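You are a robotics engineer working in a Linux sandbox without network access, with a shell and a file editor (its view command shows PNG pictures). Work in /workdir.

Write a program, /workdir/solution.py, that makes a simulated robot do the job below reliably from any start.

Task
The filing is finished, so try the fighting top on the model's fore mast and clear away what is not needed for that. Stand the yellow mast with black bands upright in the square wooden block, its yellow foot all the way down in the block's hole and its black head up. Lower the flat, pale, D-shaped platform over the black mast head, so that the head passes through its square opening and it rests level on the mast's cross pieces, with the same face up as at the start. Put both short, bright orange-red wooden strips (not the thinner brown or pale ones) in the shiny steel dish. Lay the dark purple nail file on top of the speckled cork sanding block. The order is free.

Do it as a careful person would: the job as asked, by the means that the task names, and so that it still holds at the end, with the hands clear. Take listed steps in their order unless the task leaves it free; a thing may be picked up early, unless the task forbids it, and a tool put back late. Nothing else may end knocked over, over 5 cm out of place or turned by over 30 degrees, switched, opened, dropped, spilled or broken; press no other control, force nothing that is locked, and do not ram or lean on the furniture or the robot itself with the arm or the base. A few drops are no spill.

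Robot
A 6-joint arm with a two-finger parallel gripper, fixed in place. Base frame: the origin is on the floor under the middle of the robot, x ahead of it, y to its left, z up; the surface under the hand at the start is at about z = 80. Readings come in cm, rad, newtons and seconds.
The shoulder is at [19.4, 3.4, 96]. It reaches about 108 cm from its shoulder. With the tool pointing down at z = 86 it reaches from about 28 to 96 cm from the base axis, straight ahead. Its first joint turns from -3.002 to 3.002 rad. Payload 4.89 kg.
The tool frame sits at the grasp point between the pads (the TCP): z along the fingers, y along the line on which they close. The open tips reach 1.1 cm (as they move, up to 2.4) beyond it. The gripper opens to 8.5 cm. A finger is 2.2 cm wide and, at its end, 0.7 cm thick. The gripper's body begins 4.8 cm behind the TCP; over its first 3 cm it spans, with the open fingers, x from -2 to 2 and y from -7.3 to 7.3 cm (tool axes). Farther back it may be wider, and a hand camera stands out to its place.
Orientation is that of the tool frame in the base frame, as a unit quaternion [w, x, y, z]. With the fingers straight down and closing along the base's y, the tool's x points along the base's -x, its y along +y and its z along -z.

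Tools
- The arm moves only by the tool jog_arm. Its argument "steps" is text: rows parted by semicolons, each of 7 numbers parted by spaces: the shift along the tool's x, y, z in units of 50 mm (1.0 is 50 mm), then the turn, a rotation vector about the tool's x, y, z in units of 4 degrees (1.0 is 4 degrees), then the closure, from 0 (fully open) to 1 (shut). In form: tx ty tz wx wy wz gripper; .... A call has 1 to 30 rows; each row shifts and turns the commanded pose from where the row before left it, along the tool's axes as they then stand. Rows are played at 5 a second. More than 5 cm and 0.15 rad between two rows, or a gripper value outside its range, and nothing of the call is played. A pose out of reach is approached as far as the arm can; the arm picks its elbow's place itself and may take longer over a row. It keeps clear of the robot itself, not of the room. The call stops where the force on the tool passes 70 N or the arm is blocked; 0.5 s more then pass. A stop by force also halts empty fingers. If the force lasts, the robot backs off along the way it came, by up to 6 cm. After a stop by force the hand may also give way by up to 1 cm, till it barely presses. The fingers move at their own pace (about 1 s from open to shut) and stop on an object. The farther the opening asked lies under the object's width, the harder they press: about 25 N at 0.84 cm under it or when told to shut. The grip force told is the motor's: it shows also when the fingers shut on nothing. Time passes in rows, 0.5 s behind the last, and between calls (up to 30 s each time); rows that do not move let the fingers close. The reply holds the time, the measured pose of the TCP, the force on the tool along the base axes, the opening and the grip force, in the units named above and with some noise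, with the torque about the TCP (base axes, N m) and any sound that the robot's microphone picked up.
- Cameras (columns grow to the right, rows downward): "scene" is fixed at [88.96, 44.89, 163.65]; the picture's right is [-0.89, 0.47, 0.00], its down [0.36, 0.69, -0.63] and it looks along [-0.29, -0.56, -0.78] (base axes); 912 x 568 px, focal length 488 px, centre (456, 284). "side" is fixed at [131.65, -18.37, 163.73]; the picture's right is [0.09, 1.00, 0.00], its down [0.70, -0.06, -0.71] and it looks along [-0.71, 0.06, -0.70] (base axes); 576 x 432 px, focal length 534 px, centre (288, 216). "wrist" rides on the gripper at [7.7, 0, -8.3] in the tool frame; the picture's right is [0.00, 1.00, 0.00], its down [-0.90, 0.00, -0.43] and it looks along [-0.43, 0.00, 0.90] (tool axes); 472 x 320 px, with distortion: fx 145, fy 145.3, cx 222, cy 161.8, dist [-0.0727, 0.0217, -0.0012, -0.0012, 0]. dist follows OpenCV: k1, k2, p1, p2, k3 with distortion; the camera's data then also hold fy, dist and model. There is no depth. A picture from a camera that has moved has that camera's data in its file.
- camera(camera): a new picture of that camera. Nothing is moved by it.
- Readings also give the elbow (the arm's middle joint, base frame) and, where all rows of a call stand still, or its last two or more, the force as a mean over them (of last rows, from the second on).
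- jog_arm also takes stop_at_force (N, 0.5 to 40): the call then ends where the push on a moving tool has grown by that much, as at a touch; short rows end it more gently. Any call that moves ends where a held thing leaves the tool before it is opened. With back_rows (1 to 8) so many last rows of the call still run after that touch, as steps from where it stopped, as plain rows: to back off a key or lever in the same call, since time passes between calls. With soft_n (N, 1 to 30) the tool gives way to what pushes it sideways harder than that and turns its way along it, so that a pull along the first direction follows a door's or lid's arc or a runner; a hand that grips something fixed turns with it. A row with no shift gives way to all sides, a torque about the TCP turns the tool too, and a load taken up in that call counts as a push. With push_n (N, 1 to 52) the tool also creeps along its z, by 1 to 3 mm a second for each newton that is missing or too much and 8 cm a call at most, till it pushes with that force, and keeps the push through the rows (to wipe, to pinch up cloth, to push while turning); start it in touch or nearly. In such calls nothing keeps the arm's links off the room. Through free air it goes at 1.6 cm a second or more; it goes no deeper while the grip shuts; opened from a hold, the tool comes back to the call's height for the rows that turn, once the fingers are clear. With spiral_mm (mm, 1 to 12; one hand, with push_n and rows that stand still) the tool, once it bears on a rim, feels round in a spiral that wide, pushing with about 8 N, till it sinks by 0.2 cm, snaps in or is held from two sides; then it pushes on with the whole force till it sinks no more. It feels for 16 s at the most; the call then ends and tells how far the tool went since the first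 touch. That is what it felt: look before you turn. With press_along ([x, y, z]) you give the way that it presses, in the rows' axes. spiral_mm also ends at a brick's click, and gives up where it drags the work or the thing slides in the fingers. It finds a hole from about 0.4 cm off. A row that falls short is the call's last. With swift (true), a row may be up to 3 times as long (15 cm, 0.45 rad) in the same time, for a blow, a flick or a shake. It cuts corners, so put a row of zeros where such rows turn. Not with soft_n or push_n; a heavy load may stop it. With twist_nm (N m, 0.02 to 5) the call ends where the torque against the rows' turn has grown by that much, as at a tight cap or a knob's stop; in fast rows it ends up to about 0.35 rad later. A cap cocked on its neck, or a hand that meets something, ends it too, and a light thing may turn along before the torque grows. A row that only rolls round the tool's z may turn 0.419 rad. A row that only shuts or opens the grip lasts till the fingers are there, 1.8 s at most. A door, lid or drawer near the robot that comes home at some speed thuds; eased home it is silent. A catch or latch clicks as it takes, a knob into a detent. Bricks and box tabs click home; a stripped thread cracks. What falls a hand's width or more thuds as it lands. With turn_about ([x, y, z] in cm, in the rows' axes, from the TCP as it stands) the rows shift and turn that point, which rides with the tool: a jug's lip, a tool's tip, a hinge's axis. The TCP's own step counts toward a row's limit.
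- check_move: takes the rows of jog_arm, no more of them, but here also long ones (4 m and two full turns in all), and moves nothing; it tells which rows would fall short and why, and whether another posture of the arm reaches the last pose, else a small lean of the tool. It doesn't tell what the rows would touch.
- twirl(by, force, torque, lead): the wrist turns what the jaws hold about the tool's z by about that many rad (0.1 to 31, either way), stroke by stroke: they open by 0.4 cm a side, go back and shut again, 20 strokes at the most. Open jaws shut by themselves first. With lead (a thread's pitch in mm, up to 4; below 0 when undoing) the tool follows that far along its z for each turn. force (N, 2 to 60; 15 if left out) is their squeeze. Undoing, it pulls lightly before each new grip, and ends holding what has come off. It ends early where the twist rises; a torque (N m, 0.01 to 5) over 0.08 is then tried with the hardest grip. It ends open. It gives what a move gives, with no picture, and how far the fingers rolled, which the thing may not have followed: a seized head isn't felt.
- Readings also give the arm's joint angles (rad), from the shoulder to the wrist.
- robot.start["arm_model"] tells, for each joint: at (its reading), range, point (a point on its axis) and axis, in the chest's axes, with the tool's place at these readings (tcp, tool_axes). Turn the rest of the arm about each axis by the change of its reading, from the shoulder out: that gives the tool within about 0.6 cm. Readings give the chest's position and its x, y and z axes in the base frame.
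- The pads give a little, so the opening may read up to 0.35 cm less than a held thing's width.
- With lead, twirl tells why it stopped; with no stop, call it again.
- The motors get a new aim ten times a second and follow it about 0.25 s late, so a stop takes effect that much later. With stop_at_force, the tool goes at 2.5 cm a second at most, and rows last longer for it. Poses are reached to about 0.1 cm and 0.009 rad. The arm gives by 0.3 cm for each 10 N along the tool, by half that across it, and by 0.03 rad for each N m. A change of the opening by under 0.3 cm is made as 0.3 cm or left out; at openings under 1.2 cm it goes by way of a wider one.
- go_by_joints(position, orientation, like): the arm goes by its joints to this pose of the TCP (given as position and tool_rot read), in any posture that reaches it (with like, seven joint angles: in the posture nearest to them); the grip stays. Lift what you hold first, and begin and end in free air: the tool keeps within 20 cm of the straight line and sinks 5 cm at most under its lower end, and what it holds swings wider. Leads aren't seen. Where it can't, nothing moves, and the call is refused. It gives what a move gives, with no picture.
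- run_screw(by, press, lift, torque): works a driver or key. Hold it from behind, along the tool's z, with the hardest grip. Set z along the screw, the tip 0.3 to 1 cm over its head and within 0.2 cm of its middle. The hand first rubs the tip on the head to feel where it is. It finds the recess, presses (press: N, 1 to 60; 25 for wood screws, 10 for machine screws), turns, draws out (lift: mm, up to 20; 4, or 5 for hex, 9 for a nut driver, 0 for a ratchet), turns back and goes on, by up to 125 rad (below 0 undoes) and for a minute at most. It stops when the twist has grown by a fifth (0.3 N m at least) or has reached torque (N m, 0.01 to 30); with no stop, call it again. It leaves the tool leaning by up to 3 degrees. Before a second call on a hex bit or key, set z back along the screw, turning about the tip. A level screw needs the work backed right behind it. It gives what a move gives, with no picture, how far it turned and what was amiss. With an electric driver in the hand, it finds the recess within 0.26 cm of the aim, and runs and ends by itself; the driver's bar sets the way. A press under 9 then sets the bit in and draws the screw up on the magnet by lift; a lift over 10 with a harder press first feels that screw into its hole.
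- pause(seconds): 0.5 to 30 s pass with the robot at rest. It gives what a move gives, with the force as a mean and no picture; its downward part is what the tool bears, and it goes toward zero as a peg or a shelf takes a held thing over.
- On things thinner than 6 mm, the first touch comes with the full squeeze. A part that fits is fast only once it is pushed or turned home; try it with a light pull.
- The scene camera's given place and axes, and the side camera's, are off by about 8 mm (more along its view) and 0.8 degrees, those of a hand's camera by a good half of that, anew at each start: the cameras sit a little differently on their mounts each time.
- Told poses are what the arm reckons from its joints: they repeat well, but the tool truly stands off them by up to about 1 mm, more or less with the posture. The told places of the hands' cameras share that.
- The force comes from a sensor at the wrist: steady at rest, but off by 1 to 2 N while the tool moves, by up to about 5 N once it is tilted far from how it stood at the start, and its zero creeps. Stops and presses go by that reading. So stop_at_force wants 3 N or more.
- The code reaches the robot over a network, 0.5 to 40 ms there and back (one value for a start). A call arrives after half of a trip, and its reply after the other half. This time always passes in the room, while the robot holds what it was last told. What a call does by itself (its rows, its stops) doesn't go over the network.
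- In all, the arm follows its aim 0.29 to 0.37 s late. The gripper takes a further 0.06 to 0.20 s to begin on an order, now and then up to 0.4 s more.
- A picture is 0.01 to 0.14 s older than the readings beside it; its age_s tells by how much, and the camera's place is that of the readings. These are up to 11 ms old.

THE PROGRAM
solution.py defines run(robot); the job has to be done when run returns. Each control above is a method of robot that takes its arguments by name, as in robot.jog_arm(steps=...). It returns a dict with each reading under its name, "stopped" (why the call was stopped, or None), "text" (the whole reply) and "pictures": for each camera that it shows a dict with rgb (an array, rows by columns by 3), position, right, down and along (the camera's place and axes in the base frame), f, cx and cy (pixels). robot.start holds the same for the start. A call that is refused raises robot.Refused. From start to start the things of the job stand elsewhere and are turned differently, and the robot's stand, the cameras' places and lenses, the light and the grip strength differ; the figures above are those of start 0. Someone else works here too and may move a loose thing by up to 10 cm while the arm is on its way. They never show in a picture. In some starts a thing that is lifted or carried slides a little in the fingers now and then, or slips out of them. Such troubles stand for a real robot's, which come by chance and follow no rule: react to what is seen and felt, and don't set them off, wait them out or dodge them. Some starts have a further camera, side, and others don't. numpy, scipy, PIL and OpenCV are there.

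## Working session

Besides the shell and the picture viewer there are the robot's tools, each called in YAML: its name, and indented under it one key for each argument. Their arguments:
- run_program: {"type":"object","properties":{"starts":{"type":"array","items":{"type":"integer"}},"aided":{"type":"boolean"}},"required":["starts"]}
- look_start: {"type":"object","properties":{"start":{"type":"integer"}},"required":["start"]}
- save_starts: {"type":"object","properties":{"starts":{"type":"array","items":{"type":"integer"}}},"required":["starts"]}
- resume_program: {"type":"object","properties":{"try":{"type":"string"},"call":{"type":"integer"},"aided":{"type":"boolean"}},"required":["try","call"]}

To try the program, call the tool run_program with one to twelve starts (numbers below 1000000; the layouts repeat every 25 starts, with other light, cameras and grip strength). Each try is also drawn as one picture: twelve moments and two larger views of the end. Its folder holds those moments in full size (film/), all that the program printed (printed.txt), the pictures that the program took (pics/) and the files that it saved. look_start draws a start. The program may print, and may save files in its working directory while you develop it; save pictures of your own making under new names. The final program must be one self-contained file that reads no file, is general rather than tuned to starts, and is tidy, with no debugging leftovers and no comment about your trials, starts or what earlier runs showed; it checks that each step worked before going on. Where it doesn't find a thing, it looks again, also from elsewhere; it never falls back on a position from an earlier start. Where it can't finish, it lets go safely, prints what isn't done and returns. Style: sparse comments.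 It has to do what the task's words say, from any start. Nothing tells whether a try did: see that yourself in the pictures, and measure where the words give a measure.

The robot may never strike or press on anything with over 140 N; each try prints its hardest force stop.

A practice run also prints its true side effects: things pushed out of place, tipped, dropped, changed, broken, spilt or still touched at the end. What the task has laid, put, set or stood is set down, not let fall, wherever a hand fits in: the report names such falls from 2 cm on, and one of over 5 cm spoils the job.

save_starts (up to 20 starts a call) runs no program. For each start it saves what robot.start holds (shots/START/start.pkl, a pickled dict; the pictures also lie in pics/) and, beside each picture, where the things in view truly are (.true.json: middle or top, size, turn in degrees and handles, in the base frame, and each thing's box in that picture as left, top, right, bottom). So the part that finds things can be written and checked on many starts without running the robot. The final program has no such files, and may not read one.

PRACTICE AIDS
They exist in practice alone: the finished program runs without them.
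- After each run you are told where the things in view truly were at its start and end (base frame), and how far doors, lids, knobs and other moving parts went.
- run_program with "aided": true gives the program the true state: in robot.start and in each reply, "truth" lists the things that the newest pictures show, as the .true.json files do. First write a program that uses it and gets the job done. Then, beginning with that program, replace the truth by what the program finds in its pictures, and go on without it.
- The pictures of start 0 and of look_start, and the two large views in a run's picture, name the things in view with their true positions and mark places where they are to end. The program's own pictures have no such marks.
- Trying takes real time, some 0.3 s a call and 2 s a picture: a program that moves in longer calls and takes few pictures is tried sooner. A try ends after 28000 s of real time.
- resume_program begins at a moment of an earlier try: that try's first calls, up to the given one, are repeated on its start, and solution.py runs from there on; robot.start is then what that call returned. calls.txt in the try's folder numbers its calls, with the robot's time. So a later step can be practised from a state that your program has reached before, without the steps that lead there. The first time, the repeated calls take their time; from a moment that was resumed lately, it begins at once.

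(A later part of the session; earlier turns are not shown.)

```bash
cd /workdir && wc -l src/*.py && cat build.sh && cat src/a_head.py src/b_arm.py
```

```text
  105 src/a_head.py
  240 src/b_arm.py
  414 src/c_see.py
  206 src/d_scout.py
  479 src/e_job.py
 1444 total
#!/bin/sh
cd /workdir
if [ "$1" = final ]; then cat src/[a-z]_*.py > solution.py; else cat src/[a-z]_*.py dev.py > solution.py; fi
python3 -m py_compile solution.py && wc -l solution.py
"""Clear the strips and the nail file away, stand the fore mast in its block and fit the fighting top.

Lengths are in cm and angles in rad, in the base frame unless a name says otherwise.
"""
import itertools
from collections import namedtuple
from contextlib import suppress

import cv2
import numpy as np
from scipy.ndimage import gaussian_filter, map_coordinates
from scipy.optimize import least_squares
from scipy.spatial.transform import Rotation

UP = np.array([0.0, 0.0, 1.0])

JAW = 8.5
TIP_REACH = ([0.0, 1.3, 2.6, 4.3, 6.0, 7.3, 8.5], [2.40, 2.41, 2.38, 2.21, 1.87, 1.52, 1.09])
PAD_HALF = 1.1
FINGER = 0.7
CRUISE = 7.5
HOVER = 2.5
ROOM = 3.0

BENCH = 80.0
WOOD = np.array([0.26, -0.33, 5.0])
MAT = (59, 45)
MAT_THICK = 0.3
STRIP = (5.4, 0.5)
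FILE = (17.8, 1.9)
TOP = (5.7, 7.4)
CORK = (11.0, 6.2, 3.0)
DISH = (5.15, 2.9)
DISH_FLOOR = 1.0
BLOCK = (7.6, 4.2)
HOLE = (1.18, 3.4)
MAST_LENGTH = 29.5
MAST_RADIUS = 0.54
MAST_BANDS = 6.2 + 2.4 * np.arange(7)
MAST_TREES = 24.2
MAST_GRIP = 7.4
MAST_TILT = np.radians(4.9)
MAST_ANGLE = np.pi / 4


class Trouble(Exception):
    """A step did not work; it may be tried again."""


class Blocked(Trouble):
    """The arm has no clear way to a pose, and has not moved."""


class Missing(Trouble):
    """A thing was not found anywhere."""


class Dropped(Trouble):
    """What was carried left the fingers near a place."""

    def __init__(self, place):
        super().__init__("it slipped out of the fingers")
        self.place = place


def rot(v):
    return cv2.Rodrigues(np.asarray(v, float))[0]


def rotvec(R):
    return Rotation.from_matrix(R).as_rotvec()


def unit(v):
    return np.asarray(v, float) / np.linalg.norm(v)


def heading(yaw):
    return np.array([np.cos(yaw), np.sin(yaw), 0.0])


def bearing(v):
    return np.arctan2(v[1], v[0])


def wrap(angle, period=2 * np.pi):
    return (angle + period / 2) % period - period / 2


def at_height(p, z):
    return np.array([p[0], p[1], z], float)


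def apart(a, b):
    return np.hypot(a[0] - b[0], a[1] - b[1])


def facing(yaw, pitch=0.0):
    """Fingers down with the camera toward yaw, then swung toward the camera's side by pitch."""
    return np.c_[heading(yaw), heading(yaw - np.pi / 2), -UP] @ rot([0, pitch, 0])


def tip_reach(width):
    return float(np.interp(width, *TIP_REACH))


class Model:
    """Kinematics and a capsule outline of the arm."""

    def __init__(self, start):
        model = start["arm_model"]
        origin = np.array(start["chest position"], float)
        self.used = [i for i, axis in enumerate(model["axis"]) if np.linalg.norm(axis) > 0.5]
        self.zero, self.limits, points, self.axes = (
            np.array(model[key], float)[self.used] for key in ("at", "range", "point", "axis"))
        self.points = points + origin
        self.tcp = np.array(model["tcp"], float) + origin
        self.tool = Rotation.from_matrix(np.array(model["tool_axes"], float).T).as_matrix()
        self.base = self.points[0]

    def forward(self, q):
        R, t, points, axes = np.eye(3), np.zeros(3), [], []
        for point, axis, angle in zip(self.points, self.axes, q - self.zero):
            points.append(R @ point + t)
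            axes.append(R @ axis)
            turn = rot(axis * angle)
            t, R = t + R @ (point - turn @ point), R @ turn
        return R @ self.tcp + t, R @ self.tool, np.array(points), np.array(axes)

    def inverse(self, p, R, q):
        """Joint angles for a pose, followed on from q; None where they'd pass a limit."""
        for _ in range(25):
            here, turn, points, axes = self.forward(q)
            error = np.r_[p - here, 30 * cv2.Rodrigues(R @ turn.T)[0].ravel()]
            if error @ error < 4e-4:
                margin = np.array([0.05, 0.05, 0.15, 0.05, 0.05, 0.08])
                inside = np.all(q > self.limits[:, 0] + margin) and np.all(q < self.limits[:, 1] - 0.06)
                return q if inside and abs(np.sin(q[4])) > 0.25 else None
            J = np.r_[np.cross(axes, here - points).T, 30 * axes.T]
            step = np.linalg.solve(J.T @ J + 0.3 * np.eye(6), J.T @ error)
            q = q + step * min(1.0, 0.4 / np.abs(step).max())
        return None

    def capsules(self, q, width):
        """(end, end, radius) for the arm's links, and for the hand."""
        p, R, P, A = self.forward(q)
        elbow = P[2] + A[1] * ((P[1] - P[2]) @ A[1])
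        links = [(P[0] - 18 * UP, P[0], 8.0), (P[0], P[1], 7.0), (P[1], elbow, 5.5), (elbow, P[2], 6.0),
                 (P[2], P[3], 4.0), (P[3] - 1.5 * A[3], P[4], 4.2), (P[4] + 1.5 * A[4], P[4] - 10 * A[4], 4.2)]
        y = width / 2 + 0.6
        hand = [((0, 0, -25.5), (0, 0, -9), 4.2), ((0, 0, -12), (7.7, 0, -9.5), 2.8),
                ((0, -5.2, -5), (0, 5.2, -5), 2.2), ((0, y, -3), (0, y, 1.2), 1.3), ((0, -y, -3), (0, -y, 1.2), 1.3)]
        return links, [(p + R @ a, p + R @ b, r) for a, b, r in hand]


def gap(points, capsules):
    """The least distance between points and capsules."""
    a, b, r = (np.array(part)[:, None] for part in zip(*capsules))
    along = np.clip(((points - a) * (b - a)).sum(-1) / ((b - a) ** 2).sum(-1), 0, 1)
    return (np.linalg.norm(points - a - along[..., None] * (b - a), axis=-1) - r).min()


class Arm:
    """Moves the tool. (p, R) is the commanded pose, (true_p, true_R) the measured one."""

    def __init__(self, robot):
        self.robot = robot
        self.model = Model(robot.start)
        self.closure = 0.0
        self.load = None
        self.gripped = 0.0
        self.obstacle = None
        self.machines = None
        self.read(robot.start)
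        self.p, self.R = self.true_p, self.true_R

    def read(self, reply):
        self.true_p = np.array(reply["position"], float)
        self.true_R = Rotation.from_quat(np.roll(reply["tool_rot"], -1)).as_matrix()
        self.q = np.array(reply["joint angles"], float)[self.model.used]
        self.width = reply["grip_width"]
        self.force = np.array(reply["contact_force"], float)

    def split(self, p, R):
        """A tool orientation as a lean and a yaw; the yaw is counted so that the wrist stays in range."""
        axis = np.cross(-UP, R[:, 2])
        lean = axis * np.arccos(np.clip(-R[2, 2], -1, 1)) / max(np.linalg.norm(axis), 1e-9)
        out = p - 24 * R[:, 2] - self.model.base
        middle = bearing(out) - np.arcsin(min(1, 13.3 / np.hypot(*out[:2]))) + np.pi
        return lean, middle + wrap(bearing(rot(-lean) @ R[:, 0]) - middle)

    def line(self, start, end, step=4.0, ease=False):
        """Poses from start (left out) to end."""
        (lean0, yaw0), (lean1, yaw1) = self.split(*start), self.split(*end)
        turn = np.hypot(np.linalg.norm(lean1 - lean0), yaw1 - yaw0)
        count = max(1, int(np.ceil(max(np.linalg.norm(end[0] - start[0]) / step, turn / 0.12))))
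        shares = np.ones(count)
        if ease and count > 1:
            shares = np.r_[0.35, 0.7, np.ones(count - 2), 0.7, 0.35]
        return [(start[0] + t * (end[0] - start[0]), rot(lean0 + t * (lean1 - lean0)) @ facing(yaw0 + t * (yaw1 - yaw0)))
                for t in np.cumsum(shares) / shares.sum()]

    def posture(self, p, R):
        out = p - self.model.base
        q1 = bearing(out) - np.arcsin(min(1, 13.3 / np.hypot(*out[:2])))
        return self.model.inverse(p, R, np.array([q1, 0.4, 1.6, 2.0, np.pi / 2, q1 + np.pi - self.split(p, R)[1]]))

    def room(self, p, R, q=None, obstacle=None):
        """How far arm, hand and load keep from each other, the machines and the standing mast; -inf out of reach."""
        q = self.posture(p, R) if q is None else q
        if q is None:
            return -np.inf
        obstacle = self.obstacle if obstacle is None else obstacle
        links, hand = self.model.capsules(q, JAW)
        room = gap(np.array([hand[1][1], p]), links[:5]) - 3
        if self.load is not None:
            load = p + self.load.points @ R.T
            room = min(room, gap(load, links))
            hand += [(point, point + 0.01, 0.5) for point in load]
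        return min([room] + [gap(points, links + hand) - 0.5 for points in (obstacle, self.machines) if points is not None])

    def hang(self, R):
        """How far the hand and its load reach below the TCP."""
        points = [(PAD_HALF, 0, 2.4), (-PAD_HALF, 0, 2.4), (10.5, 0, -7.5)]
        points = np.array(points if self.load is None else points + list(self.load.points))
        return -(points @ R[2]).min()

    def within_reach(self, p, R):
        inward = unit(at_height(self.model.base - p, 0))
        spots = (p + inward * shift for shift in (0, 1, 2, 3.5, 5, 7, 10, 14, 18, -2, -4))
        return next((spot for spot in spots if self.posture(spot, R) is not None), p)

    def routes(self, p, R):
        """Ways to a pose as lists of corners: up, across and down, the low ones first."""
        start = (self.p, self.R)
        low = BENCH + CRUISE + max(self.hang(turn) for _, turn in [start] + self.line(start, (p, R), 50))
        heights = [low, low + 8, low + 16]
        if self.obstacle is not None:
            heights.append(low - BENCH - CRUISE + self.obstacle[:, 2].max() + 4)
        for swing, height in itertools.product((0, 0.35, -0.35), heights):
            if swing and self.obstacle is None:
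                return
            corners = []
            for spot, turn in (start, (p, R)):
                raised = at_height(spot, max(spot[2], height))
                if spot[2] < low - 3:
                    corners.append((at_height(spot, spot[2] + 2.5), turn))
                corners.append((self.within_reach(raised, turn), turn))
                if spot is p and spot[2] < low - 3:
                    corners[-2:] = corners[:-3:-1]
                if spot is not p and swing:
                    aside = self.model.base + rot(swing * UP) @ (at_height(raised, height) - self.model.base)
                    corners.append((self.within_reach(aside, turn), turn))
            yield corners + [(p, R)]

    def travel(self, p, R):
        """Go to a pose by the first way on which everything keeps clear."""
        best, most = None, -np.inf
        wanted = min(ROOM, self.room(self.p, self.R, self.q) - 0.2, self.room(p, R) - 0.2)
        for corners in self.routes(p, R):
            poses, q, room = [], self.q, np.inf
            for corner in corners:
                last = poses[-1] if poses else (self.p, self.R)
                if np.linalg.norm(corner[0] - last[0]) > 0.01 or np.abs(corner[1] - last[1]).max() > 1e-3:
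                    poses += self.line(last, corner, ease=True)
            for pose in poses:
                q = self.model.inverse(*pose, q)
                room = -np.inf if q is None else min(room, self.room(*pose, q))
                if room <= most:
                    break
            if room > most:
                best, most = poses, room
            if most >= wanted:
                break
        if best is None or most < min(1.0, wanted):
            raise Blocked("no clear way for the arm")
        self.play(best + [(p, R)])

    def reach(self, poses):
        """Go to the first of the poses that has room and a clear way; returns its number."""
        for number, (p, R) in enumerate(poses):
            if self.room(p, R) >= ROOM:
                with suppress(Blocked):
                    self.travel(p, R)
                    return number
        raise Blocked("no room for the arm")

    def play(self, poses, guard=None):
        """Run through the poses, one a row. Returns True where the guard ended it at a touch."""
        for first in range(0, len(poses), 30):
            part, rows, (p, R) = poses[first:first + 30], [], (self.p, self.R)
            for next_p, next_R in part:
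                row = np.r_[R.T @ (next_p - p) / 5, np.degrees(rotvec(R.T @ next_R)) / 4, self.closure]
                rows.append(" ".join(f"{value:.6f}" for value in row))
                p, R = next_p, next_R
            options = {"stop_at_force": guard} if guard else {}
            reply = self.robot.jog_arm(steps="; ".join(rows), **options)
            self.read(reply)
            why = reply["stopped"]
            emptied = "left the tool" in (why or "")
            lost = self.load is not None and (emptied or self.width < 0.55 * self.gripped)
            if why and guard and "as was asked" in why and not lost:
                way = unit(p - self.p)
                self.p, self.R = self.p + way * ((self.true_p - self.p) @ way), R
                return True
            astray = np.linalg.norm(self.true_p - p) > 0.4 or np.linalg.norm(rotvec(R.T @ self.true_R)) > 0.02
            settled = first + 30 >= len(poses) and np.linalg.norm(self.force) < 4
            self.p, self.R = (self.true_p, self.true_R) if why or (astray and settled) else (p, R)
            if lost:
                self.load = None
                row = np.argmin([np.linalg.norm(spot - self.true_p) for spot, _ in part])
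                raise Dropped(part[max(row - 2, 0)][0])
            if emptied:
                return self.move(*poses[-1], guard=guard)
            if why or np.linalg.norm(self.force) > 15:
                raise Trouble(f"the arm met something ({why})")
        return False

    def move(self, p, R=None, step=3.0, guard=None):
        """A straight move."""
        end = (np.asarray(p, float), self.R if R is None else R)
        return self.play(self.line((self.p, self.R), end, step, ease=not guard) + [end], guard)

    def lower(self, z, guard=3.0, slow=0.8):
        """Go straight down to z, gently over the last part. Returns True at a touch."""
        if self.p[2] > z + slow + 0.2 and self.move(at_height(self.p, z + slow), step=0.4, guard=guard + 1):
            return True
        return self.move(at_height(self.p, z), step=0.1, guard=guard)

    def rise_to(self, z):
        """Go just above z; the arm may not follow so small a step at once."""
        for extra in (0.04, 0.08, 0.12, 0.17):
            self.move(at_height(self.p, z + extra))
            if self.true_p[2] > z - 0.005:
                break

    def open_to(self, width):
        self.closure = float(np.clip(1 - width / JAW, 0, 1))
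        self.load = None
        self.play([(self.p, self.R)])

    def shut(self):
        self.closure = 1.0
        self.play([(self.p, self.R)] * 2)
```

```bash
cd /workdir && cat src/c_see.py
```

```text
def ramp(x, zero, one):
    return np.clip((x - zero) / (one - zero), 0, 1)


def band(x, low, high, soft):
    return ramp(x, low - soft, low) * ramp(x, high + soft, high)


def blur(image, sigma):
    return cv2.GaussianBlur(image, (0, 0), sigma)


def speckle(light):
    """Fine contrast that has no direction, unlike wood grain and edges."""
    light = blur(light, 0.6)
    gx, gy = (cv2.Sobel(light - blur(light, 2.0), cv2.CV_32F, dx, 1 - dx) / 8 for dx in (1, 0))
    xx, yy, xy = (blur(product, 2.0) for product in (gx * gx, gy * gy, gx * gy))
    return np.sqrt(np.maximum((xx + yy) / 2 - np.hypot((xx - yy) / 2, xy), 0))


def ridges(image):
    return cv2.morphologyEx(blur(image, 0.8), cv2.MORPH_TOPHAT, cv2.getStructuringElement(cv2.MORPH_ELLIPSE, (17, 17)))


def pinkness(view):
    """Hardly changed by shade and glare; made up for where red is clipped and where the mat's green bleeds in."""
    bleed = ramp(blur(view.cue("green"), 2.5), 0, 0.15) * ramp(view.blue, 0.05, 0.1)
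    return view.red + view.blue + np.maximum(0.12 * ramp(view.rgb[..., 0], 248, 254), 0.07 * bleed)


# How well each pixel fits a material, 0 to 1. Colours are log ratios, counted from the bench's wood.
CUES = {
    "wood": lambda v: band(v.red, -0.05, 0.09, 0.05) * band(v.blue, -0.08, 0.05, 0.04) * ramp(v.light, -1.2, -0.9),
    "green": lambda v: ramp(v.red, -0.28, -0.42) * ramp(v.blue, 0.34, 0.27),
    "bare": lambda v: np.maximum(v.cue("wood"), v.cue("green")),
    "red": lambda v: ramp(v.red, 0.08, 0.27) * band(v.blue, -0.08, 0.16, 0.08),
    "purple": lambda v: ramp(np.minimum(v.red + 0.25, v.blue - 0.33), 0.04, 0.14),
    "yellow": lambda v: ramp(v.blue, -0.05, -0.14) * band(v.red, -0.08, 0.09, 0.06),
    "pale": lambda v: band(pinkness(v), 0.088, 0.25, 0.04) * band(v.blue, 0.04, 0.18, 0.04) * ramp(v.light, -1.1, -0.8),
    "streak": lambda v: ramp(ridges(v.red + v.blue), 0.025, 0.06) * ramp(v.red + v.blue, -0.08, 0.0),
    "steel": lambda v: np.maximum(band(v.blue, 0.14, 0.31, 0.07) * band(v.red, -0.25, -0.07, 0.07),
                                  ramp(v.rgb.min(-1), 215, 235)),
    "dark": lambda v: ramp(v.light, -0.5, -1.2),
    "black": lambda v: ramp(v.light, -0.25, -0.55) * ramp(v.blue, 0.08, 0.2) * ramp(v.red, -0.44, -0.34),
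    "cork": lambda v: (ramp(speckle(v.light), 0.003, 0.009) * band(blur(v.blue, 1.5), -0.13, -0.045, 0.04)
                       * band(blur(v.red, 1.5), -0.02, 0.08, 0.04)),
}


class View:
    """A picture and its camera. fix corrects the camera's told place and axes, in its own frame."""

    def __init__(self, picture, fix=np.zeros(6), wood=WOOD, hand=None):
        self.rgb = np.asarray(picture["rgb"], np.float32)
        self.told_p = np.array(picture["position"], float)
        self.told_R = Rotation.from_matrix(np.c_[picture["right"], picture["down"], picture["along"]]).as_matrix()
        self.focal = np.array([picture["f"], picture.get("fy", picture["f"])])
        self.middle = np.array([picture["cx"], picture["cy"]]) - 0.5
        self.dist = np.array(picture.get("dist", np.zeros(5)), float)
        self.hand = hand
        self.develop(fix, wood)

    def place(self, fix):
        self.p, self.R = self.told_p + self.told_R @ fix[:3], self.told_R @ rot(fix[3:])

    def develop(self, fix, wood):
        self.place(fix)
        self.wood = wood
        red, green, blue = cv2.split(np.log(self.rgb + 8))
        self.red, self.blue = blur(red - green, 0.6) - float(wood[0]), blur(blue - green, 0.6) - float(wood[1])
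        self.light = green - float(wood[2])
        self.cues = {}
        self.clear = np.pad(np.ones(np.subtract(green.shape, 4), np.float32), 2)
        if self.hand is not None:
            self.mask_hand(*self.hand)

    def mask_hand(self, p, R, width):
        tip, y = tip_reach(width), width / 2
        joint = min(y + 3.0, 6.9)
        parts = ([(1.15, y, tip), (1.15, y + 0.8, tip), (1.3, y, tip - 4.0), (1.3, y + 1.7, tip - 3.4)],
                 [(1.5, y, tip - 4.0), (1.6, joint - 1.4, tip - 3.7), (1.6, joint + 0.4, tip - 5.6),
                  (2.0, 0.6, -8.5), (2.0, 5.5, -8.5)],
                 [(1.4, -3.2, -4.8), (1.4, 3.2, -4.8), (2.0, -3.2, -8.0), (2.0, 3.2, -8.0)])
        for part, side in itertools.product(parts, (1, -1)):
            self.hide(p + np.concatenate([np.multiply(part, (front, side, 1)) for front in (1, -1)]) @ R.T)

    def hide(self, corners, margin=1):
        hull = cv2.convexHull(np.round(self.pixel(corners)).astype(np.int32))
        cv2.fillConvexPoly(self.clear, hull, 0)
        cv2.polylines(self.clear, [hull], True, 0, 2 * margin)

    def cue(self, name):
        if name not in self.cues:
            how, _, rest = name.partition(" ")
            image = CUES[name](self) if not rest else 1 - self.cue(rest) if how == "not" else blur(self.cue(rest), 1.3)
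            self.cues[name] = image.astype(np.float32)
        return self.cues[name]

    def distort(self, x, y):
        k1, k2, p1, p2, k3 = self.dist
        r = x * x + y * y
        gain = 1 + r * (k1 + r * (k2 + r * k3))
        return x * gain + 2 * p1 * x * y + p2 * (r + 2 * x * x), y * gain + p1 * (r + 2 * y * y) + 2 * p2 * x * y

    def pixel(self, points):
        q = (points - self.p) @ self.R
        flat = np.clip(q[..., :2] / np.maximum(q[..., 2:], 1e-3), -3, 3)
        return np.stack(self.distort(flat[..., 0], flat[..., 1]), -1) * self.focal + self.middle

    def on_plane(self, pixels, z):
        wanted = (pixels - self.middle) / self.focal
        flat = wanted.copy()
        for _ in range(12):
            flat += 0.9 * (wanted - np.stack(self.distort(flat[..., 0], flat[..., 1]), -1))
        rays = np.concatenate([flat, np.ones_like(flat[..., :1])], -1) @ self.R.T
        return self.p + rays * (z - self.p[2]) / rays[..., 2:]

    def sample(self, image, points):
        """The image's values at points in the room, and whether the camera sees those points."""
        where = np.moveaxis(self.pixel(points), -1, 0)[::-1]
        return map_coordinates(image, where, order=1), map_coordinates(self.clear, where, order=0)


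def grid(centre, half, pitch, yaw=0.0):
    """Points on a level plane, as rows (y) by columns (x)."""
    x, y = (pitch * np.arange(-round(h / pitch), round(h / pitch) + 1) for h in np.broadcast_to(half, 2))
    return centre + x[None, :, None] * heading(yaw) + y[:, None, None] * heading(yaw + np.pi / 2)


def chart(views, cue, points, unseen=0.0):
    """A cue at the points, taken mostly from the nearest camera that sees each."""
    total, weights = 1e-9 * unseen, 1e-9
    for view in views:
        value, seen = view.sample(view.cue(cue), points)
        weight = seen * (30 / np.linalg.norm(points - view.p, axis=-1)) ** 6
        total, weights = total + weight * value, weights + weight
    return (total / weights).astype(np.float32)


def patch(x0, x1, y0, y1, nx, ny, z=0.0):
    return np.array([(x, y, z) for x in np.linspace(x0, x1, nx) for y in np.linspace(y0, y1, ny)])


def arc(radius, count=32, start=0.0, span=2 * np.pi):
    return np.array([radius * heading(start + span * k / count) for k in range(count)])


def bar(cue, length, width, inset, outset):
    """A rectangle of one material with something else on each of its sides."""
    x, y, count = length / 2, width / 2, int(2 * length)
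    inside = patch(inset - x, x - inset, inset - y, y - inset, count, 2 + int(width))
    sides = [patch(inset - x, x - inset, s * (y + outset), s * (y + outset), count, 1) for s in (1, -1)]
    ends = [patch(s * (x + outset), s * (x + outset + 0.4), -y / 2, y / 2, 2, 4) for s in (1, -1)]
    return [(cue, inside)] + [("not " + cue, points) for points in sides + ends]


def top_outline(grow):
    """The platform's edge: straight toward +x, rounded toward -x."""
    x, y = TOP[0] / 2 + grow, TOP[1] / 2 + grow
    angles = np.linspace(-1.45, 1.45, 22)
    bow = np.c_[-0.3 - (x - 0.3) * np.cos(angles) ** 0.6, y * np.sign(angles) * np.abs(np.sin(angles)) ** 0.8, 0 * angles]
    return np.concatenate([bow, patch(0, x - 0.3, -y, y, 5, 2), patch(x, x, -y, y, 1, 14)])


def top_opening(grow):
    x, y = 1.42 + grow, 1.55 + grow
    return np.concatenate([patch(-x, x, -y, y, 6, 2), patch(-x, x, 0.8, 1.2, 2, 2), patch(-x, x, -1.2, -0.8, 2, 2)]) + (0.07, 0, 0)


def along_mast(stations, across, tilt=MAST_TILT):
    """Points on a lying mast, counted from its foot, in a frame at its grip with x toward the foot."""
    return np.array([((MAST_GRIP - s) * np.cos(tilt), y, (s - MAST_GRIP) * np.sin(tilt))
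                     for s in stations for y in across])


class Shape:
    """Materials expected at points of a thing's own frame, whose origin is rise above what it lies on."""

    def __init__(self, rise, period, pitch, parts, enough):
        self.rise, self.period, self.pitch, self.parts, self.enough = rise, period, pitch, parts, enough
        self.radius = max(np.linalg.norm(points, axis=1).max() for _, points in parts)
        self.span = np.abs(np.concatenate([points for _, points in parts]))[:, :2].max(0)
        self.middle = (parts[0][1][:, 0].min() + parts[0][1][:, 0].max()) / 2 if period else 0.0
        self.level_parts = [(cue, points) for cue, points in parts if abs(points[:, 2].mean()) < 1]

    def rate(self, view, poses, z, how="", unseen=0.5):
        """For each pose (x, y, yaw), how well each part matches."""
        cos, sin = np.cos(poses[:, 2:]), np.sin(poses[:, 2:])
        marks = []
        for cue, points in self.parts:
            x, y, up = points.T
            room = np.stack(np.broadcast_arrays(poses[:, :1] + cos * x - sin * y, poses[:, 1:2] + sin * x + cos * y, z + up), -1)
            value, seen = view.sample(view.cue(how + cue), room)
            marks.append(((value * seen).sum(1) + unseen * 0.04 * len(points)) / (seen.sum(1) + 0.04 * len(points)))
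        return np.array(marks)

    def refine(self, view, rough, unseen=0.3):
        """The best fit near a rough one; parts out of sight score as unseen."""
        pose, z = np.array([*rough.p[:2], rough.yaw]), rough.p[2]
        moves = np.array(list(itertools.product((0, -1, 1), repeat=3))) * (1, 1, bool(self.period) / self.radius)
        for step in np.repeat((0.3, 0.15, 0.07, 0.03), 4):
            poses = pose + step * moves
            pose = poses[self.blend(self.rate(view, poses, z, "soft "), self.parts).argmax()]
        return Thing(np.array([pose[0], pose[1], z]), pose[2], self.rate(view, pose[None], z, "", unseen).min())

    @staticmethod
    def blend(marks, parts):
        return np.exp(np.average(np.log(marks + 0.05), 0, [len(points) ** 0.5 for _, points in parts]))

    def search(self, views, centre, reach, z, count):
        """The best few poses within reach of a centre, as Things."""
        rim = int(self.radius / self.pitch) + 2
        points = grid(at_height(centre, z), reach + rim * self.pitch, self.pitch)
        charts = {cue: chart(views, cue, points, 0.4) for cue in {cue for cue, _ in self.level_parts}}
        cue, own = self.parts[0]
        spread = max(self.pitch, np.linalg.norm(own, axis=1).min()) / self.pitch
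        near = cv2.dilate(np.uint8(charts[cue] > 0.45), np.ones((2 * int(spread) + 1,) * 2))
        rows, columns = np.nonzero(near * (np.linalg.norm(points - at_height(centre, z), axis=-1) < reach))
        flat = rows * points.shape[1] + columns
        best, yaws = np.zeros(len(flat)), np.zeros(len(flat))
        for yaw in np.arange(0, self.period or 1e-3, 2 * self.pitch / self.radius):
            marks, live = [], np.arange(len(flat))
            for cue, own in self.level_parts:
                shifts = np.round(own @ rot(yaw * UP).T / self.pitch).astype(int) @ (1, points.shape[1], 0)
                marks.append(charts[cue].ravel()[flat[live, None] + shifts].mean(1))
                keep = marks[-1] > 0.2
                marks, live = [mark[keep] for mark in marks], live[keep]
            if len(live):
                score = np.sqrt(self.blend(np.array(marks), self.level_parts) * np.min(marks, 0))
                better = score > best[live]
                best[live[better]], yaws[live[better]] = score[better], yaw
        spots, found = points[rows, columns], []
        while len(found) < count and best.any():
            k = best.argmax()
            found.append(Thing(spots[k], yaws[k], best[k]))
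            best[self.covers(found[-1], spots)] = 0
        return found

    def covers(self, thing, points):
        return np.all(np.abs((points - thing.p) @ rot(thing.yaw * UP))[..., :2] < self.span, -1)

    def settle(self, view, rough):
        """The best fit near a rough one, or near its half turn."""
        turned = Thing(rough.p + 2 * self.middle * heading(rough.yaw), rough.yaw + np.pi, 0)
        fits = [self.refine(view, thing) for thing in ([rough, turned] if self.period > np.pi else [rough])]
        return max(fits, key=lambda fit: fit.score)

    def find(self, view, centre, reach, z, count=3):
        """The sure matches in one picture, the best first."""
        fits = [self.settle(view, rough) for rough in self.search([view], centre, reach, z, count)]
        sure = []
        for fit in sorted(fits, key=lambda fit: -fit.score):
            if fit.score > self.enough and not any(self.covers(other, fit.p) for other in sure):
                sure.append(fit)
        return sure


Thing = namedtuple("Thing", "p yaw score")

SHAPES = {
    "strip": Shape(0.2, np.pi, 0.2, bar("red", *STRIP, 0.13, 0.26), 0.6),
    "fallen strip": Shape(0.25, np.pi, 0.2, bar("streak", STRIP[0], 0.4, 0.15, 0.5), 0.7),
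    "file": Shape(0.2, np.pi, 0.35, bar("purple", *FILE, 0.35, 0.2), 0.62),
    "laid file": Shape(CORK[2] + 0.2, np.pi, 0.35, bar("purple", *FILE, 0.35, 0.2)
                       + [("cork", np.concatenate([patch(-3, 3, s * 1.8, s * 2.4, 9, 3) for s in (1, -1)]))], 0.55),
    "cork": Shape(CORK[2], np.pi, 0.5, bar("cork", *CORK[:2], 0.3, 0.45), 0.6),
    "top": Shape(0.2, 2 * np.pi, 0.3, [
        ("pale", top_outline(-0.25)), ("pale", top_opening(0.25)),
        ("not pale", top_opening(-0.25)), ("not pale", top_outline(0.25))], 0.6),
    "dish": Shape(DISH[1], 0, 0.4, [("steel", np.concatenate([arc(3.6, 20), arc(2.3, 12), arc(1.0, 6)]))]
                  + [("steel", arc(DISH[0] - 0.4, 10, k * np.pi / 4, np.pi / 2)) for k in range(8)]
                  + [("not steel", arc(DISH[0] + 0.45, 48)), ("bare", arc(DISH[0] + 1.2))], 0.64),
    "block": Shape(BLOCK[1], 0, 0.2, [("dark", arc(0.35, 8))] + [
        ("wood", np.concatenate([arc(r, 5, k * np.pi / 2, np.pi / 2) for r in (1.3, 2.2, 3.2)])) for k in range(4)], 0.7),
    "mast": Shape(MAST_RADIUS + MAST_GRIP * np.sin(MAST_TILT), 2 * np.pi, 0.35, [
        ("yellow", along_mast(np.r_[0.4, 1.4, 2.6, MAST_BANDS[0] + 1.2 + 2.4 * np.arange(-1, 7)], (-0.3, 0.3))),
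        ("not yellow", along_mast(np.arange(1, 22, 1.5), (-0.85, 0.85))),
        ("not yellow", along_mast((-0.5, -0.8), (-0.3, 0.3))),
        ("black", along_mast(np.arange(26.6, 29, 0.4), (-0.15, 0.15)))], 0.62),
    "head": Shape(BLOCK[1] - HOLE[1] + MAST_LENGTH - 0.5, 0, 0.15, [
        ("black", arc(0.3, 8)), ("not black", arc(0.85, 16)), ("not black", arc(1.4, 16))], 0.8),
}


def find_mat(views, centre):
    """The rectangle of the mat's size that holds the most green; its y axis points toward the centre."""
    best = Thing(centre, 0.0, 0.0)
    for yaw in np.radians(np.arange(0, 180, 2)):
        points = grid(at_height(centre, BENCH + MAT_THICK), 130, 1.0, yaw)
        share = cv2.blur(chart(views, "green", points, 0.3), MAT)
        if share.max() > best.score:
            best = Thing(points.reshape(-1, 3)[share.argmax()], yaw, share.max())
    return best._replace(yaw=best.yaw + np.pi * ((centre - best.p) @ heading(best.yaw + np.pi / 2) < 0))


def patch_shifts(first, second, half, slack, least):
    """Where square patches of one chart lie in another: (row, column) and shift (x, y), in cells."""
    (a, a_seen), (b, b_seen) = first, second
    rim = half + slack
    for row, column in itertools.product(range(rim, len(a) - rim, half), repeat=2):
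        small, large = (np.s_[row - r:row + r + 1, column - r:column + r + 1] for r in (half, rim))
        if not (a_seen[small].all() and b_seen[small].all()):
            continue
        match = cv2.matchTemplate(b[large], a[small], cv2.TM_CCOEFF_NORMED)
        _, peak, _, (x, y) = cv2.minMaxLoc(match)
        if peak < least or not (0 < x < 2 * slack and 0 < y < 2 * slack):
            continue
        m = match[y - 1:y + 2, x - 1:x + 2]
        skew = (m[0, 2] + m[2, 0] - m[0, 0] - m[2, 2]) / 4
        curve = np.array([[2 * peak - m[1, 0] - m[1, 2], skew], [skew, 2 * peak - m[0, 1] - m[2, 1]]])
        flat, sharp = np.linalg.eigvalsh(curve)
        if flat > 0.2 * sharp:
            slope = np.array([m[1, 2] - m[1, 0], m[2, 1] - m[0, 1]]) / 2
            yield (row, column), np.subtract((x, y), slack) + np.linalg.solve(curve, slope)


def calibrate(views, centre):
    """The hand camera's error of place and aim, from making its pictures of the mat agree; and the misfit left."""
    fix, misfit = np.zeros(6), np.inf
    for lines, half, slack, pitch in ((0, 4, 2.0, 0.2), (0, 3, 0.8, 0.1), (1, 2, 0.35, 0.07), (1, 2, 0.25, 0.07)):
        points, charts = grid(centre, 24, pitch), []
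        for view in views:
            view.develop(fix, view.wood)
            view.clear = cv2.erode(view.clear, np.ones((7, 7) if fix.any() else (21, 21)))
            image, seen = view.sample(view.light - blur(view.light, 3) if lines else view.red, points)
            seen = (seen > 0) & (np.linalg.norm(points - view.p, axis=-1) < (30 if lines else 45))
            if lines:
                seen &= view.sample(blur(view.red, 1), points)[0] < -0.33
            charts.append((image, seen))
        pairs = []
        for i, j in itertools.combinations(range(len(views)), 2):
            found = list(patch_shifts(charts[i], charts[j], int(half / pitch), int(slack / pitch), 0.5 if lines else 0.8))
            if found:
                here = np.array([points[cell] for cell, _ in found])
                there = here + pitch * np.array([(*shift, 0) for _, shift in found])
                pairs.append((views[i], views[i].pixel(here), views[j], views[j].pixel(there)))
        if sum(len(pair[1]) for pair in pairs) < 12:
            return fix, np.inf

        def errors(trial):
            for view in views:
                view.place(trial)
            gaps = [(a.on_plane(at_a, centre[2]) - b.on_plane(at_b, centre[2]))[:, :2].ravel() for a, at_a, b, at_b in pairs]
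            return np.concatenate(gaps + [0.05 * trial[:3], 3 * trial[3:]])

        fit = least_squares(errors, fix, loss="soft_l1", f_scale=0.04 if lines else 0.1, x_scale=[1] * 3 + [0.02] * 3)
        fix, misfit = fit.x, np.median(np.abs(fit.fun))
    return fix, misfit


def edge(view, points, normal, low, high, rising=True):
    """How far along the normal from a row of points the picture steps from dark to bright, and by how much."""
    offsets = np.arange(low - 0.25, high + 0.25, 0.01)
    where = np.moveaxis(view.pixel(points + offsets[:, None, None] * normal), -1, 0)[::-1]
    profile = map_coordinates(view.rgb[..., 1], where, order=3).mean(1)
    slope = gaussian_filter(profile, 4, order=1) * (1 if rising else -1)
    peak = 25 + slope[25:-25].argmax()
    near = np.s_[peak - 25:peak + 26]
    weight = np.maximum(slope[near] - 0.35 * slope[peak], 1e-9)
    return np.average(offsets[near], weights=weight), slope[near].sum() / profile[near].max()


def row(middle, way, half, count=9):
    return middle + np.linspace(-half, half, count)[:, None] * way


def square_block(view, block):
    """The block with its yaw, from its clearest top edge, and with the middle of its hole, from the hole's edges."""
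    yaws = np.radians(np.arange(0, 360, 1.5))
    sides = np.array([row(block.p + BLOCK[0] / 2 * heading(yaw), heading(yaw + np.pi / 2), 3.2, 17) for yaw in yaws])
    out = np.array([heading(yaw) for yaw in yaws])[:, None]
    step = view.sample(view.light, sides - 0.25 * out)[0] - view.sample(view.light, sides + 0.25 * out)[0]
    contrast = (np.abs(step.mean(1)) - step.std(1) / 2).clip(0).reshape(4, -1)
    best = contrast.sum(0).argmax()
    side = contrast[:, best].argmax() * contrast.shape[1] + best
    yaw, rising = yaws[side], step[side].mean() < 0
    for _ in range(2):
        out, along = heading(yaw), heading(yaw + np.pi / 2)
        right, left = (edge(view, row(block.p + BLOCK[0] / 2 * out + s * along, along, 1.2), out, -0.4, 0.4, rising)[0]
                       for s in (-2.0, 2.0))
        yaw += np.arctan2(right - left, 4.0)
    p = block.p
    for way in [heading(yaw + k * np.pi / 2) for k in (0, 1, 0, 1)]:
        ahead, behind = (edge(view, row(p, np.cross(UP, way), 0.3), s * way, 0.25, 0.95)[0] for s in (1, -1))
        p = p + way * (ahead - behind) / 2
    return Thing(p, yaw, block.score)


def band_shift(view, foot, axis, bands=MAST_BANDS):
    """How far the mast's black bands stand toward the head from where they are expected, and how clear they are."""
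    shifts = np.arange(-1.15, 1.15, 0.02)
    side = unit(np.cross(axis, view.p - foot))
    front = foot + MAST_RADIUS * np.cross(side, axis)
    stations = shifts[:, None, None, None] + np.reshape(bands, (-1, 1, 1)) + np.array([-0.4, 0, 0.4])[:, None]
    light = view.sample(view.light, front + stations[..., None] * axis + np.array([-0.15, 0.15])[:, None] * side)[0].mean(-1)
    depth = (np.minimum(light[..., 0], light[..., 2]) - light[..., 1]).clip(-0.1, 0.6).mean(1)
    depth = gaussian_filter(depth, 3)
    return shifts[depth.argmax()], depth.max()


def foot_on_block(view, guess, yaw, limit):
    """The middle of the mast's foot as it stands on the block, less than limit ahead of the guess."""
    ahead, left = heading(yaw), heading(yaw + np.pi / 2)
    foot = guess
    for reach in (0.45, 0.25):
        face = row(foot + MAST_RADIUS * ahead + 1.2 * UP, UP, 0.5)
        (plus, _), (minus, _) = (edge(view, face, s * left, MAST_RADIUS - reach, MAST_RADIUS + reach) for s in (1, -1))
        foot = foot + left * (plus - minus) / 2
    front, contrast = edge(view, row(foot + MAST_RADIUS * ahead, left, 0.3), ahead, -2.0, limit)
    if contrast < 0.15 or not 0.9 < plus + minus < 1.45:
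        raise Trouble("the mast's foot can't be made out")
    return foot + front * ahead
```

```bash
cd /workdir && cat src/d_scout.py
```

```text
NAMES = {"strip": "orange strip", "file": "nail file", "top": "platform", "cork": "sanding block",
         "dish": "dish", "block": "wooden block", "mast": "mast"}

# Looks over the bench: along the mat, toward the robot, height, turn and pitch of the hand.
BENCH_LOOKS = ((36, 28, 22, 0, 0.25), (0, 26, 22, 0, 0.25), (-36, 26, 22, 0, 0.25), (-18, 2, 18, 0, 0), (8, -2, 18, 0, 0))
MAT_LOOKS = ((0, 8, 13, -np.pi / 2, 0), (0, 8, 13, np.pi / 2, 0), (0, 8, 16, 0, 0.35))

# Room left for the machines at the back of the bench, beyond the mat's ends: along, toward the robot, height.
MACHINES = (((-56, -45), (-20, 3), (3, 25)), ((-76, -64), (4, 22), (3, 14)), ((41, 56), (-20, 5), (3, 17)))


def kind(name):
    return name.split()[-1]


def outline(length, width):
    return patch(-length / 2, length / 2, -width / 2, width / 2, 2 + int(length / 4), 2)


OUTLINES = {
    "strip": outline(*STRIP),
    "file": outline(*FILE),
    "top": outline(*TOP),
    "mast": along_mast(np.linspace(0, MAST_LENGTH, 12), [0]),
    "upright": np.outer(np.linspace(0, MAST_LENGTH, 12), UP),
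}


class Load:
    """A held thing, with its origin and axes in the tool frame."""

    def __init__(self, name, origin, axes):
        self.name, self.origin, self.axes = name, origin, axes
        self.points = origin + OUTLINES[name] @ axes.T

    def pose(self, p, yaw):
        """The tool's pose that holds the thing level at p."""
        R = rot(yaw * UP) @ self.axes.T
        return p - R @ self.origin, R


class Scout:
    """Finds things with the hand camera."""

    def __init__(self, arm):
        self.arm = arm
        self.fix, self.wood = np.zeros(6), WOOD
        self.mat = None
        self.views, self.first_views, self.known = [], [], {}

    def shoot(self):
        arm = self.arm
        picture = arm.robot.camera(camera="wrist")["pictures"]["wrist"]
        view = View(picture, self.fix, self.wood, (arm.true_p, arm.true_R, arm.width))
        if arm.load and arm.load.name in ("strip", "file", "top"):
            self.follow_load(view)
            view.hide(arm.true_p + arm.load.points @ arm.true_R.T, 6)
        return view

    def follow_load(self, view):
        """See whether a flat thing has shifted in the fingers."""
        arm, load = self.arm, self.arm.load
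        axes = arm.true_R @ load.axes
        if axes[2, 2] > 0.998:
            shape = SHAPES[load.name]
            fit = shape.refine(view, Thing(arm.true_p + arm.true_R @ load.origin, bearing(axes[:, 0]), 0), 0.9)
            if fit.score > shape.enough:
                origin = arm.true_R.T @ (fit.p - arm.true_p)
                arm.load = Load(load.name, origin * (1, 0, 1), load.axes)

    def from_mat(self, p):
        return ((p - self.mat.p) @ rot(self.mat.yaw * UP))[..., :2]

    def on_mat(self, p, margin=0.0):
        return np.all(np.abs(self.from_mat(p)) < np.divide(MAT, 2) + margin, -1)

    def in_work_area(self, p):
        """On or near the mat, or on the bench before it."""
        along, toward = self.from_mat(p)
        return self.on_mat(p, 11) or (abs(along) < 62 and 8 < toward < 58) or (abs(along) < 75 and 24 < toward < 58)

    def surface(self, name, p):
        """The height of what a thing would lie on at p."""
        if kind(name) in ("strip", "file", "top"):
            for under, radius, height in (("dish", 3.5, DISH_FLOOR), ("block", 3.8, BLOCK[1]), ("cork", 4.0, CORK[2])):
                if under in self.known and apart(p, self.known[under].p) < radius:
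                    return BENCH + height
        return BENCH + MAT_THICK * self.on_mat(p)

    def rest(self, name, thing):
        return thing._replace(p=at_height(thing.p, self.surface(name, thing.p) + SHAPES[name].rise))

    def sweep(self, looks):
        views = []
        for along, toward, height, turn, pitch in looks:
            spot = self.mat.p + rot(self.mat.yaw * UP) @ (along, toward, height)
            R = facing(self.mat.yaw + np.pi / 2 + turn, pitch)
            with suppress(Blocked):
                self.arm.reach((self.arm.within_reach(spot + rise * UP, R), R) for rise in (0, 8, 16))
                views.append(self.shoot())
        return views

    def get_bearings(self):
        """Find the mat, look over the bench and calibrate the hand camera's place and colours."""
        arm, base = self.arm, self.arm.model.base
        views = [View(picture) for name, picture in arm.robot.start["pictures"].items() if name != "wrist"]
        self.mat = find_mat(views, base)
        for swing in (-0.3, 0.3, -0.9, 0.9):
            if self.mat.score < 0.5:
                arm.travel(at_height(base + 55 * heading(swing), BENCH + 30), facing(swing + np.pi, 0.4))
                views.append(self.shoot())
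                self.mat = find_mat(views, base)
        if self.mat.score < 0.4:
            raise Missing("the cutting mat was not found")
        boxes = [list(itertools.product(*(np.linspace(*span, 5) for span in box))) for box in MACHINES]
        arm.machines = self.mat.p + np.concatenate(boxes) @ rot(self.mat.yaw * UP).T
        self.views = self.sweep(BENCH_LOOKS)
        for shift in (0, -10, 10):
            self.views += self.sweep([(along + shift, *rest) for along, *rest in MAT_LOOKS])
            close = [view for view in self.views if self.on_mat(view.p)]
            self.fix, misfit = calibrate(close, self.mat.p + 4 * heading(self.mat.yaw + np.pi / 2))
            if misfit < 0.025:
                break
        border = grid(at_height(self.mat.p, BENCH) + 33 * heading(self.mat.yaw + np.pi / 2), (35, 6), 0.5, self.mat.yaw)
        samples = []
        for view in self.views:
            view.develop(self.fix, np.zeros(3))
            (red, seen), (blue, _), (light, _) = (view.sample(image, border) for image in (view.red, view.blue, view.light))
            samples.append(np.stack([red, blue, light], -1)[seen > 0])
        self.wood = np.median(np.concatenate(samples), 0)
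        for view in self.views:
            view.develop(self.fix, self.wood)
        self.first_views = self.views

    def leads(self, name):
        """Where the pictures of the whole bench suggest a thing, the likeliest first."""
        shape, fits = SHAPES[name], []
        middle = self.mat.p + 15 * heading(self.mat.yaw + np.pi / 2)
        for rough in shape.search(self.views, middle, 75, BENCH + shape.rise, 12):
            if self.in_work_area(rough.p):
                nearest = sorted(self.views, key=lambda view: apart(view.p, rough.p))[:3]
                fits.append(max((shape.settle(view, self.rest(name, rough)) for view in nearest), key=lambda fit: fit.score))
        return sorted((fit for fit in fits if fit.score > 0.25), key=lambda fit: -fit.score)

    def look_at(self, name, thing):
        """A picture from a hand's length away; a long thing runs across it where there is room for that."""
        arm, shape = self.arm, SHAPES[name]
        p = thing.p + 1.5 * shape.middle * heading(thing.yaw)
        yaw = bearing(arm.model.base - p)
        if shape.period and shape.radius > 5:
            yaw += wrap(thing.yaw + np.pi / 2 - yaw, np.pi)
        if arm.closure and not arm.load:
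            arm.open_to(JAW)
        options = itertools.product((0, 0.35, -0.3, 0.7), (11, 18), (0, 0.8, -0.8, 1.6, -1.6))
        turns = ((facing(yaw + turn, pitch), distance) for pitch, distance, turn in options)
        arm.reach((p - distance * R[:, 2], R) for R, distance in turns)
        return self.shoot()

    def inspect(self, name, lead, wanted):
        """Look closely near a lead. Returns the thing and its picture, or None."""
        shape = SHAPES[name]
        for _ in range(3):
            lead = self.rest(name, lead)
            view = self.look_at(name, lead)
            found = [shape.refine(view, self.rest(name, fit)) for fit in shape.find(view, lead.p, 14, lead.p[2], 4)]
            found = [fit for fit in found if fit.score > shape.enough and wanted(fit) and self.in_work_area(fit.p)]
            if not found:
                return None
            lead, last = max(found, key=lambda fit: fit.score - 0.01 * apart(fit.p, lead.p)), lead
            if apart(lead.p, last.p) < 4:
                self.known[name] = lead
                return lead, view
        return None

    def locate(self, name, wanted=lambda thing: True):
        """A thing and a close picture of it: from where it was last, else from where it seems to be."""
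        for source in ("memory", "survey", "new survey"):
            if source == "new survey":
                self.views = self.sweep(BENCH_LOOKS) or self.views
            leads = self.leads(name) if source != "memory" else [self.known[name]] if name in self.known else []
            tried = []
            for lead in filter(wanted, leads):
                if len(tried) < (2 if source == "survey" else 4) and all(apart(lead.p, p) > 8 for p in tried):
                    tried.append(lead.p)
                    with suppress(Blocked):
                        if found := self.inspect(name, lead, wanted):
                            return found
        raise Missing(f"the {NAMES[kind(name)]} was not found")

    def confirm(self, name, thing):
        """The thing as seen from here, provided that it is still in its place."""
        fit = SHAPES[name].refine(self.shoot(), thing, 0.9)
        if fit.score < 0.45 or apart(fit.p, thing.p) > 1.2:
            raise Trouble(f"the {NAMES[kind(name)]} is not where it was")
        return fit

    def free_spots(self, size, yaw):
        """Places where a rectangle lies wholly on bare mat or bench, the nearest to the hand first."""
        points = grid(self.mat.p, 55, 0.5, yaw)
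        bare = np.uint8(blur(chart(self.views, "bare", points), 1.0) > 0.7)
        along, toward = np.moveaxis(self.from_mat(points), -1, 0)
        bare[(np.abs(along) > MAT[0] / 2 + 5) | (toward > MAT[1] / 2 + 20) | (toward < -MAT[1] / 2)] = 0
        free = cv2.erode(bare, np.ones((int(2 * size[1]), int(2 * size[0]))))
        return sorted(points[::3, ::3][free[::3, ::3] > 0], key=lambda p: apart(p, self.arm.p))
```

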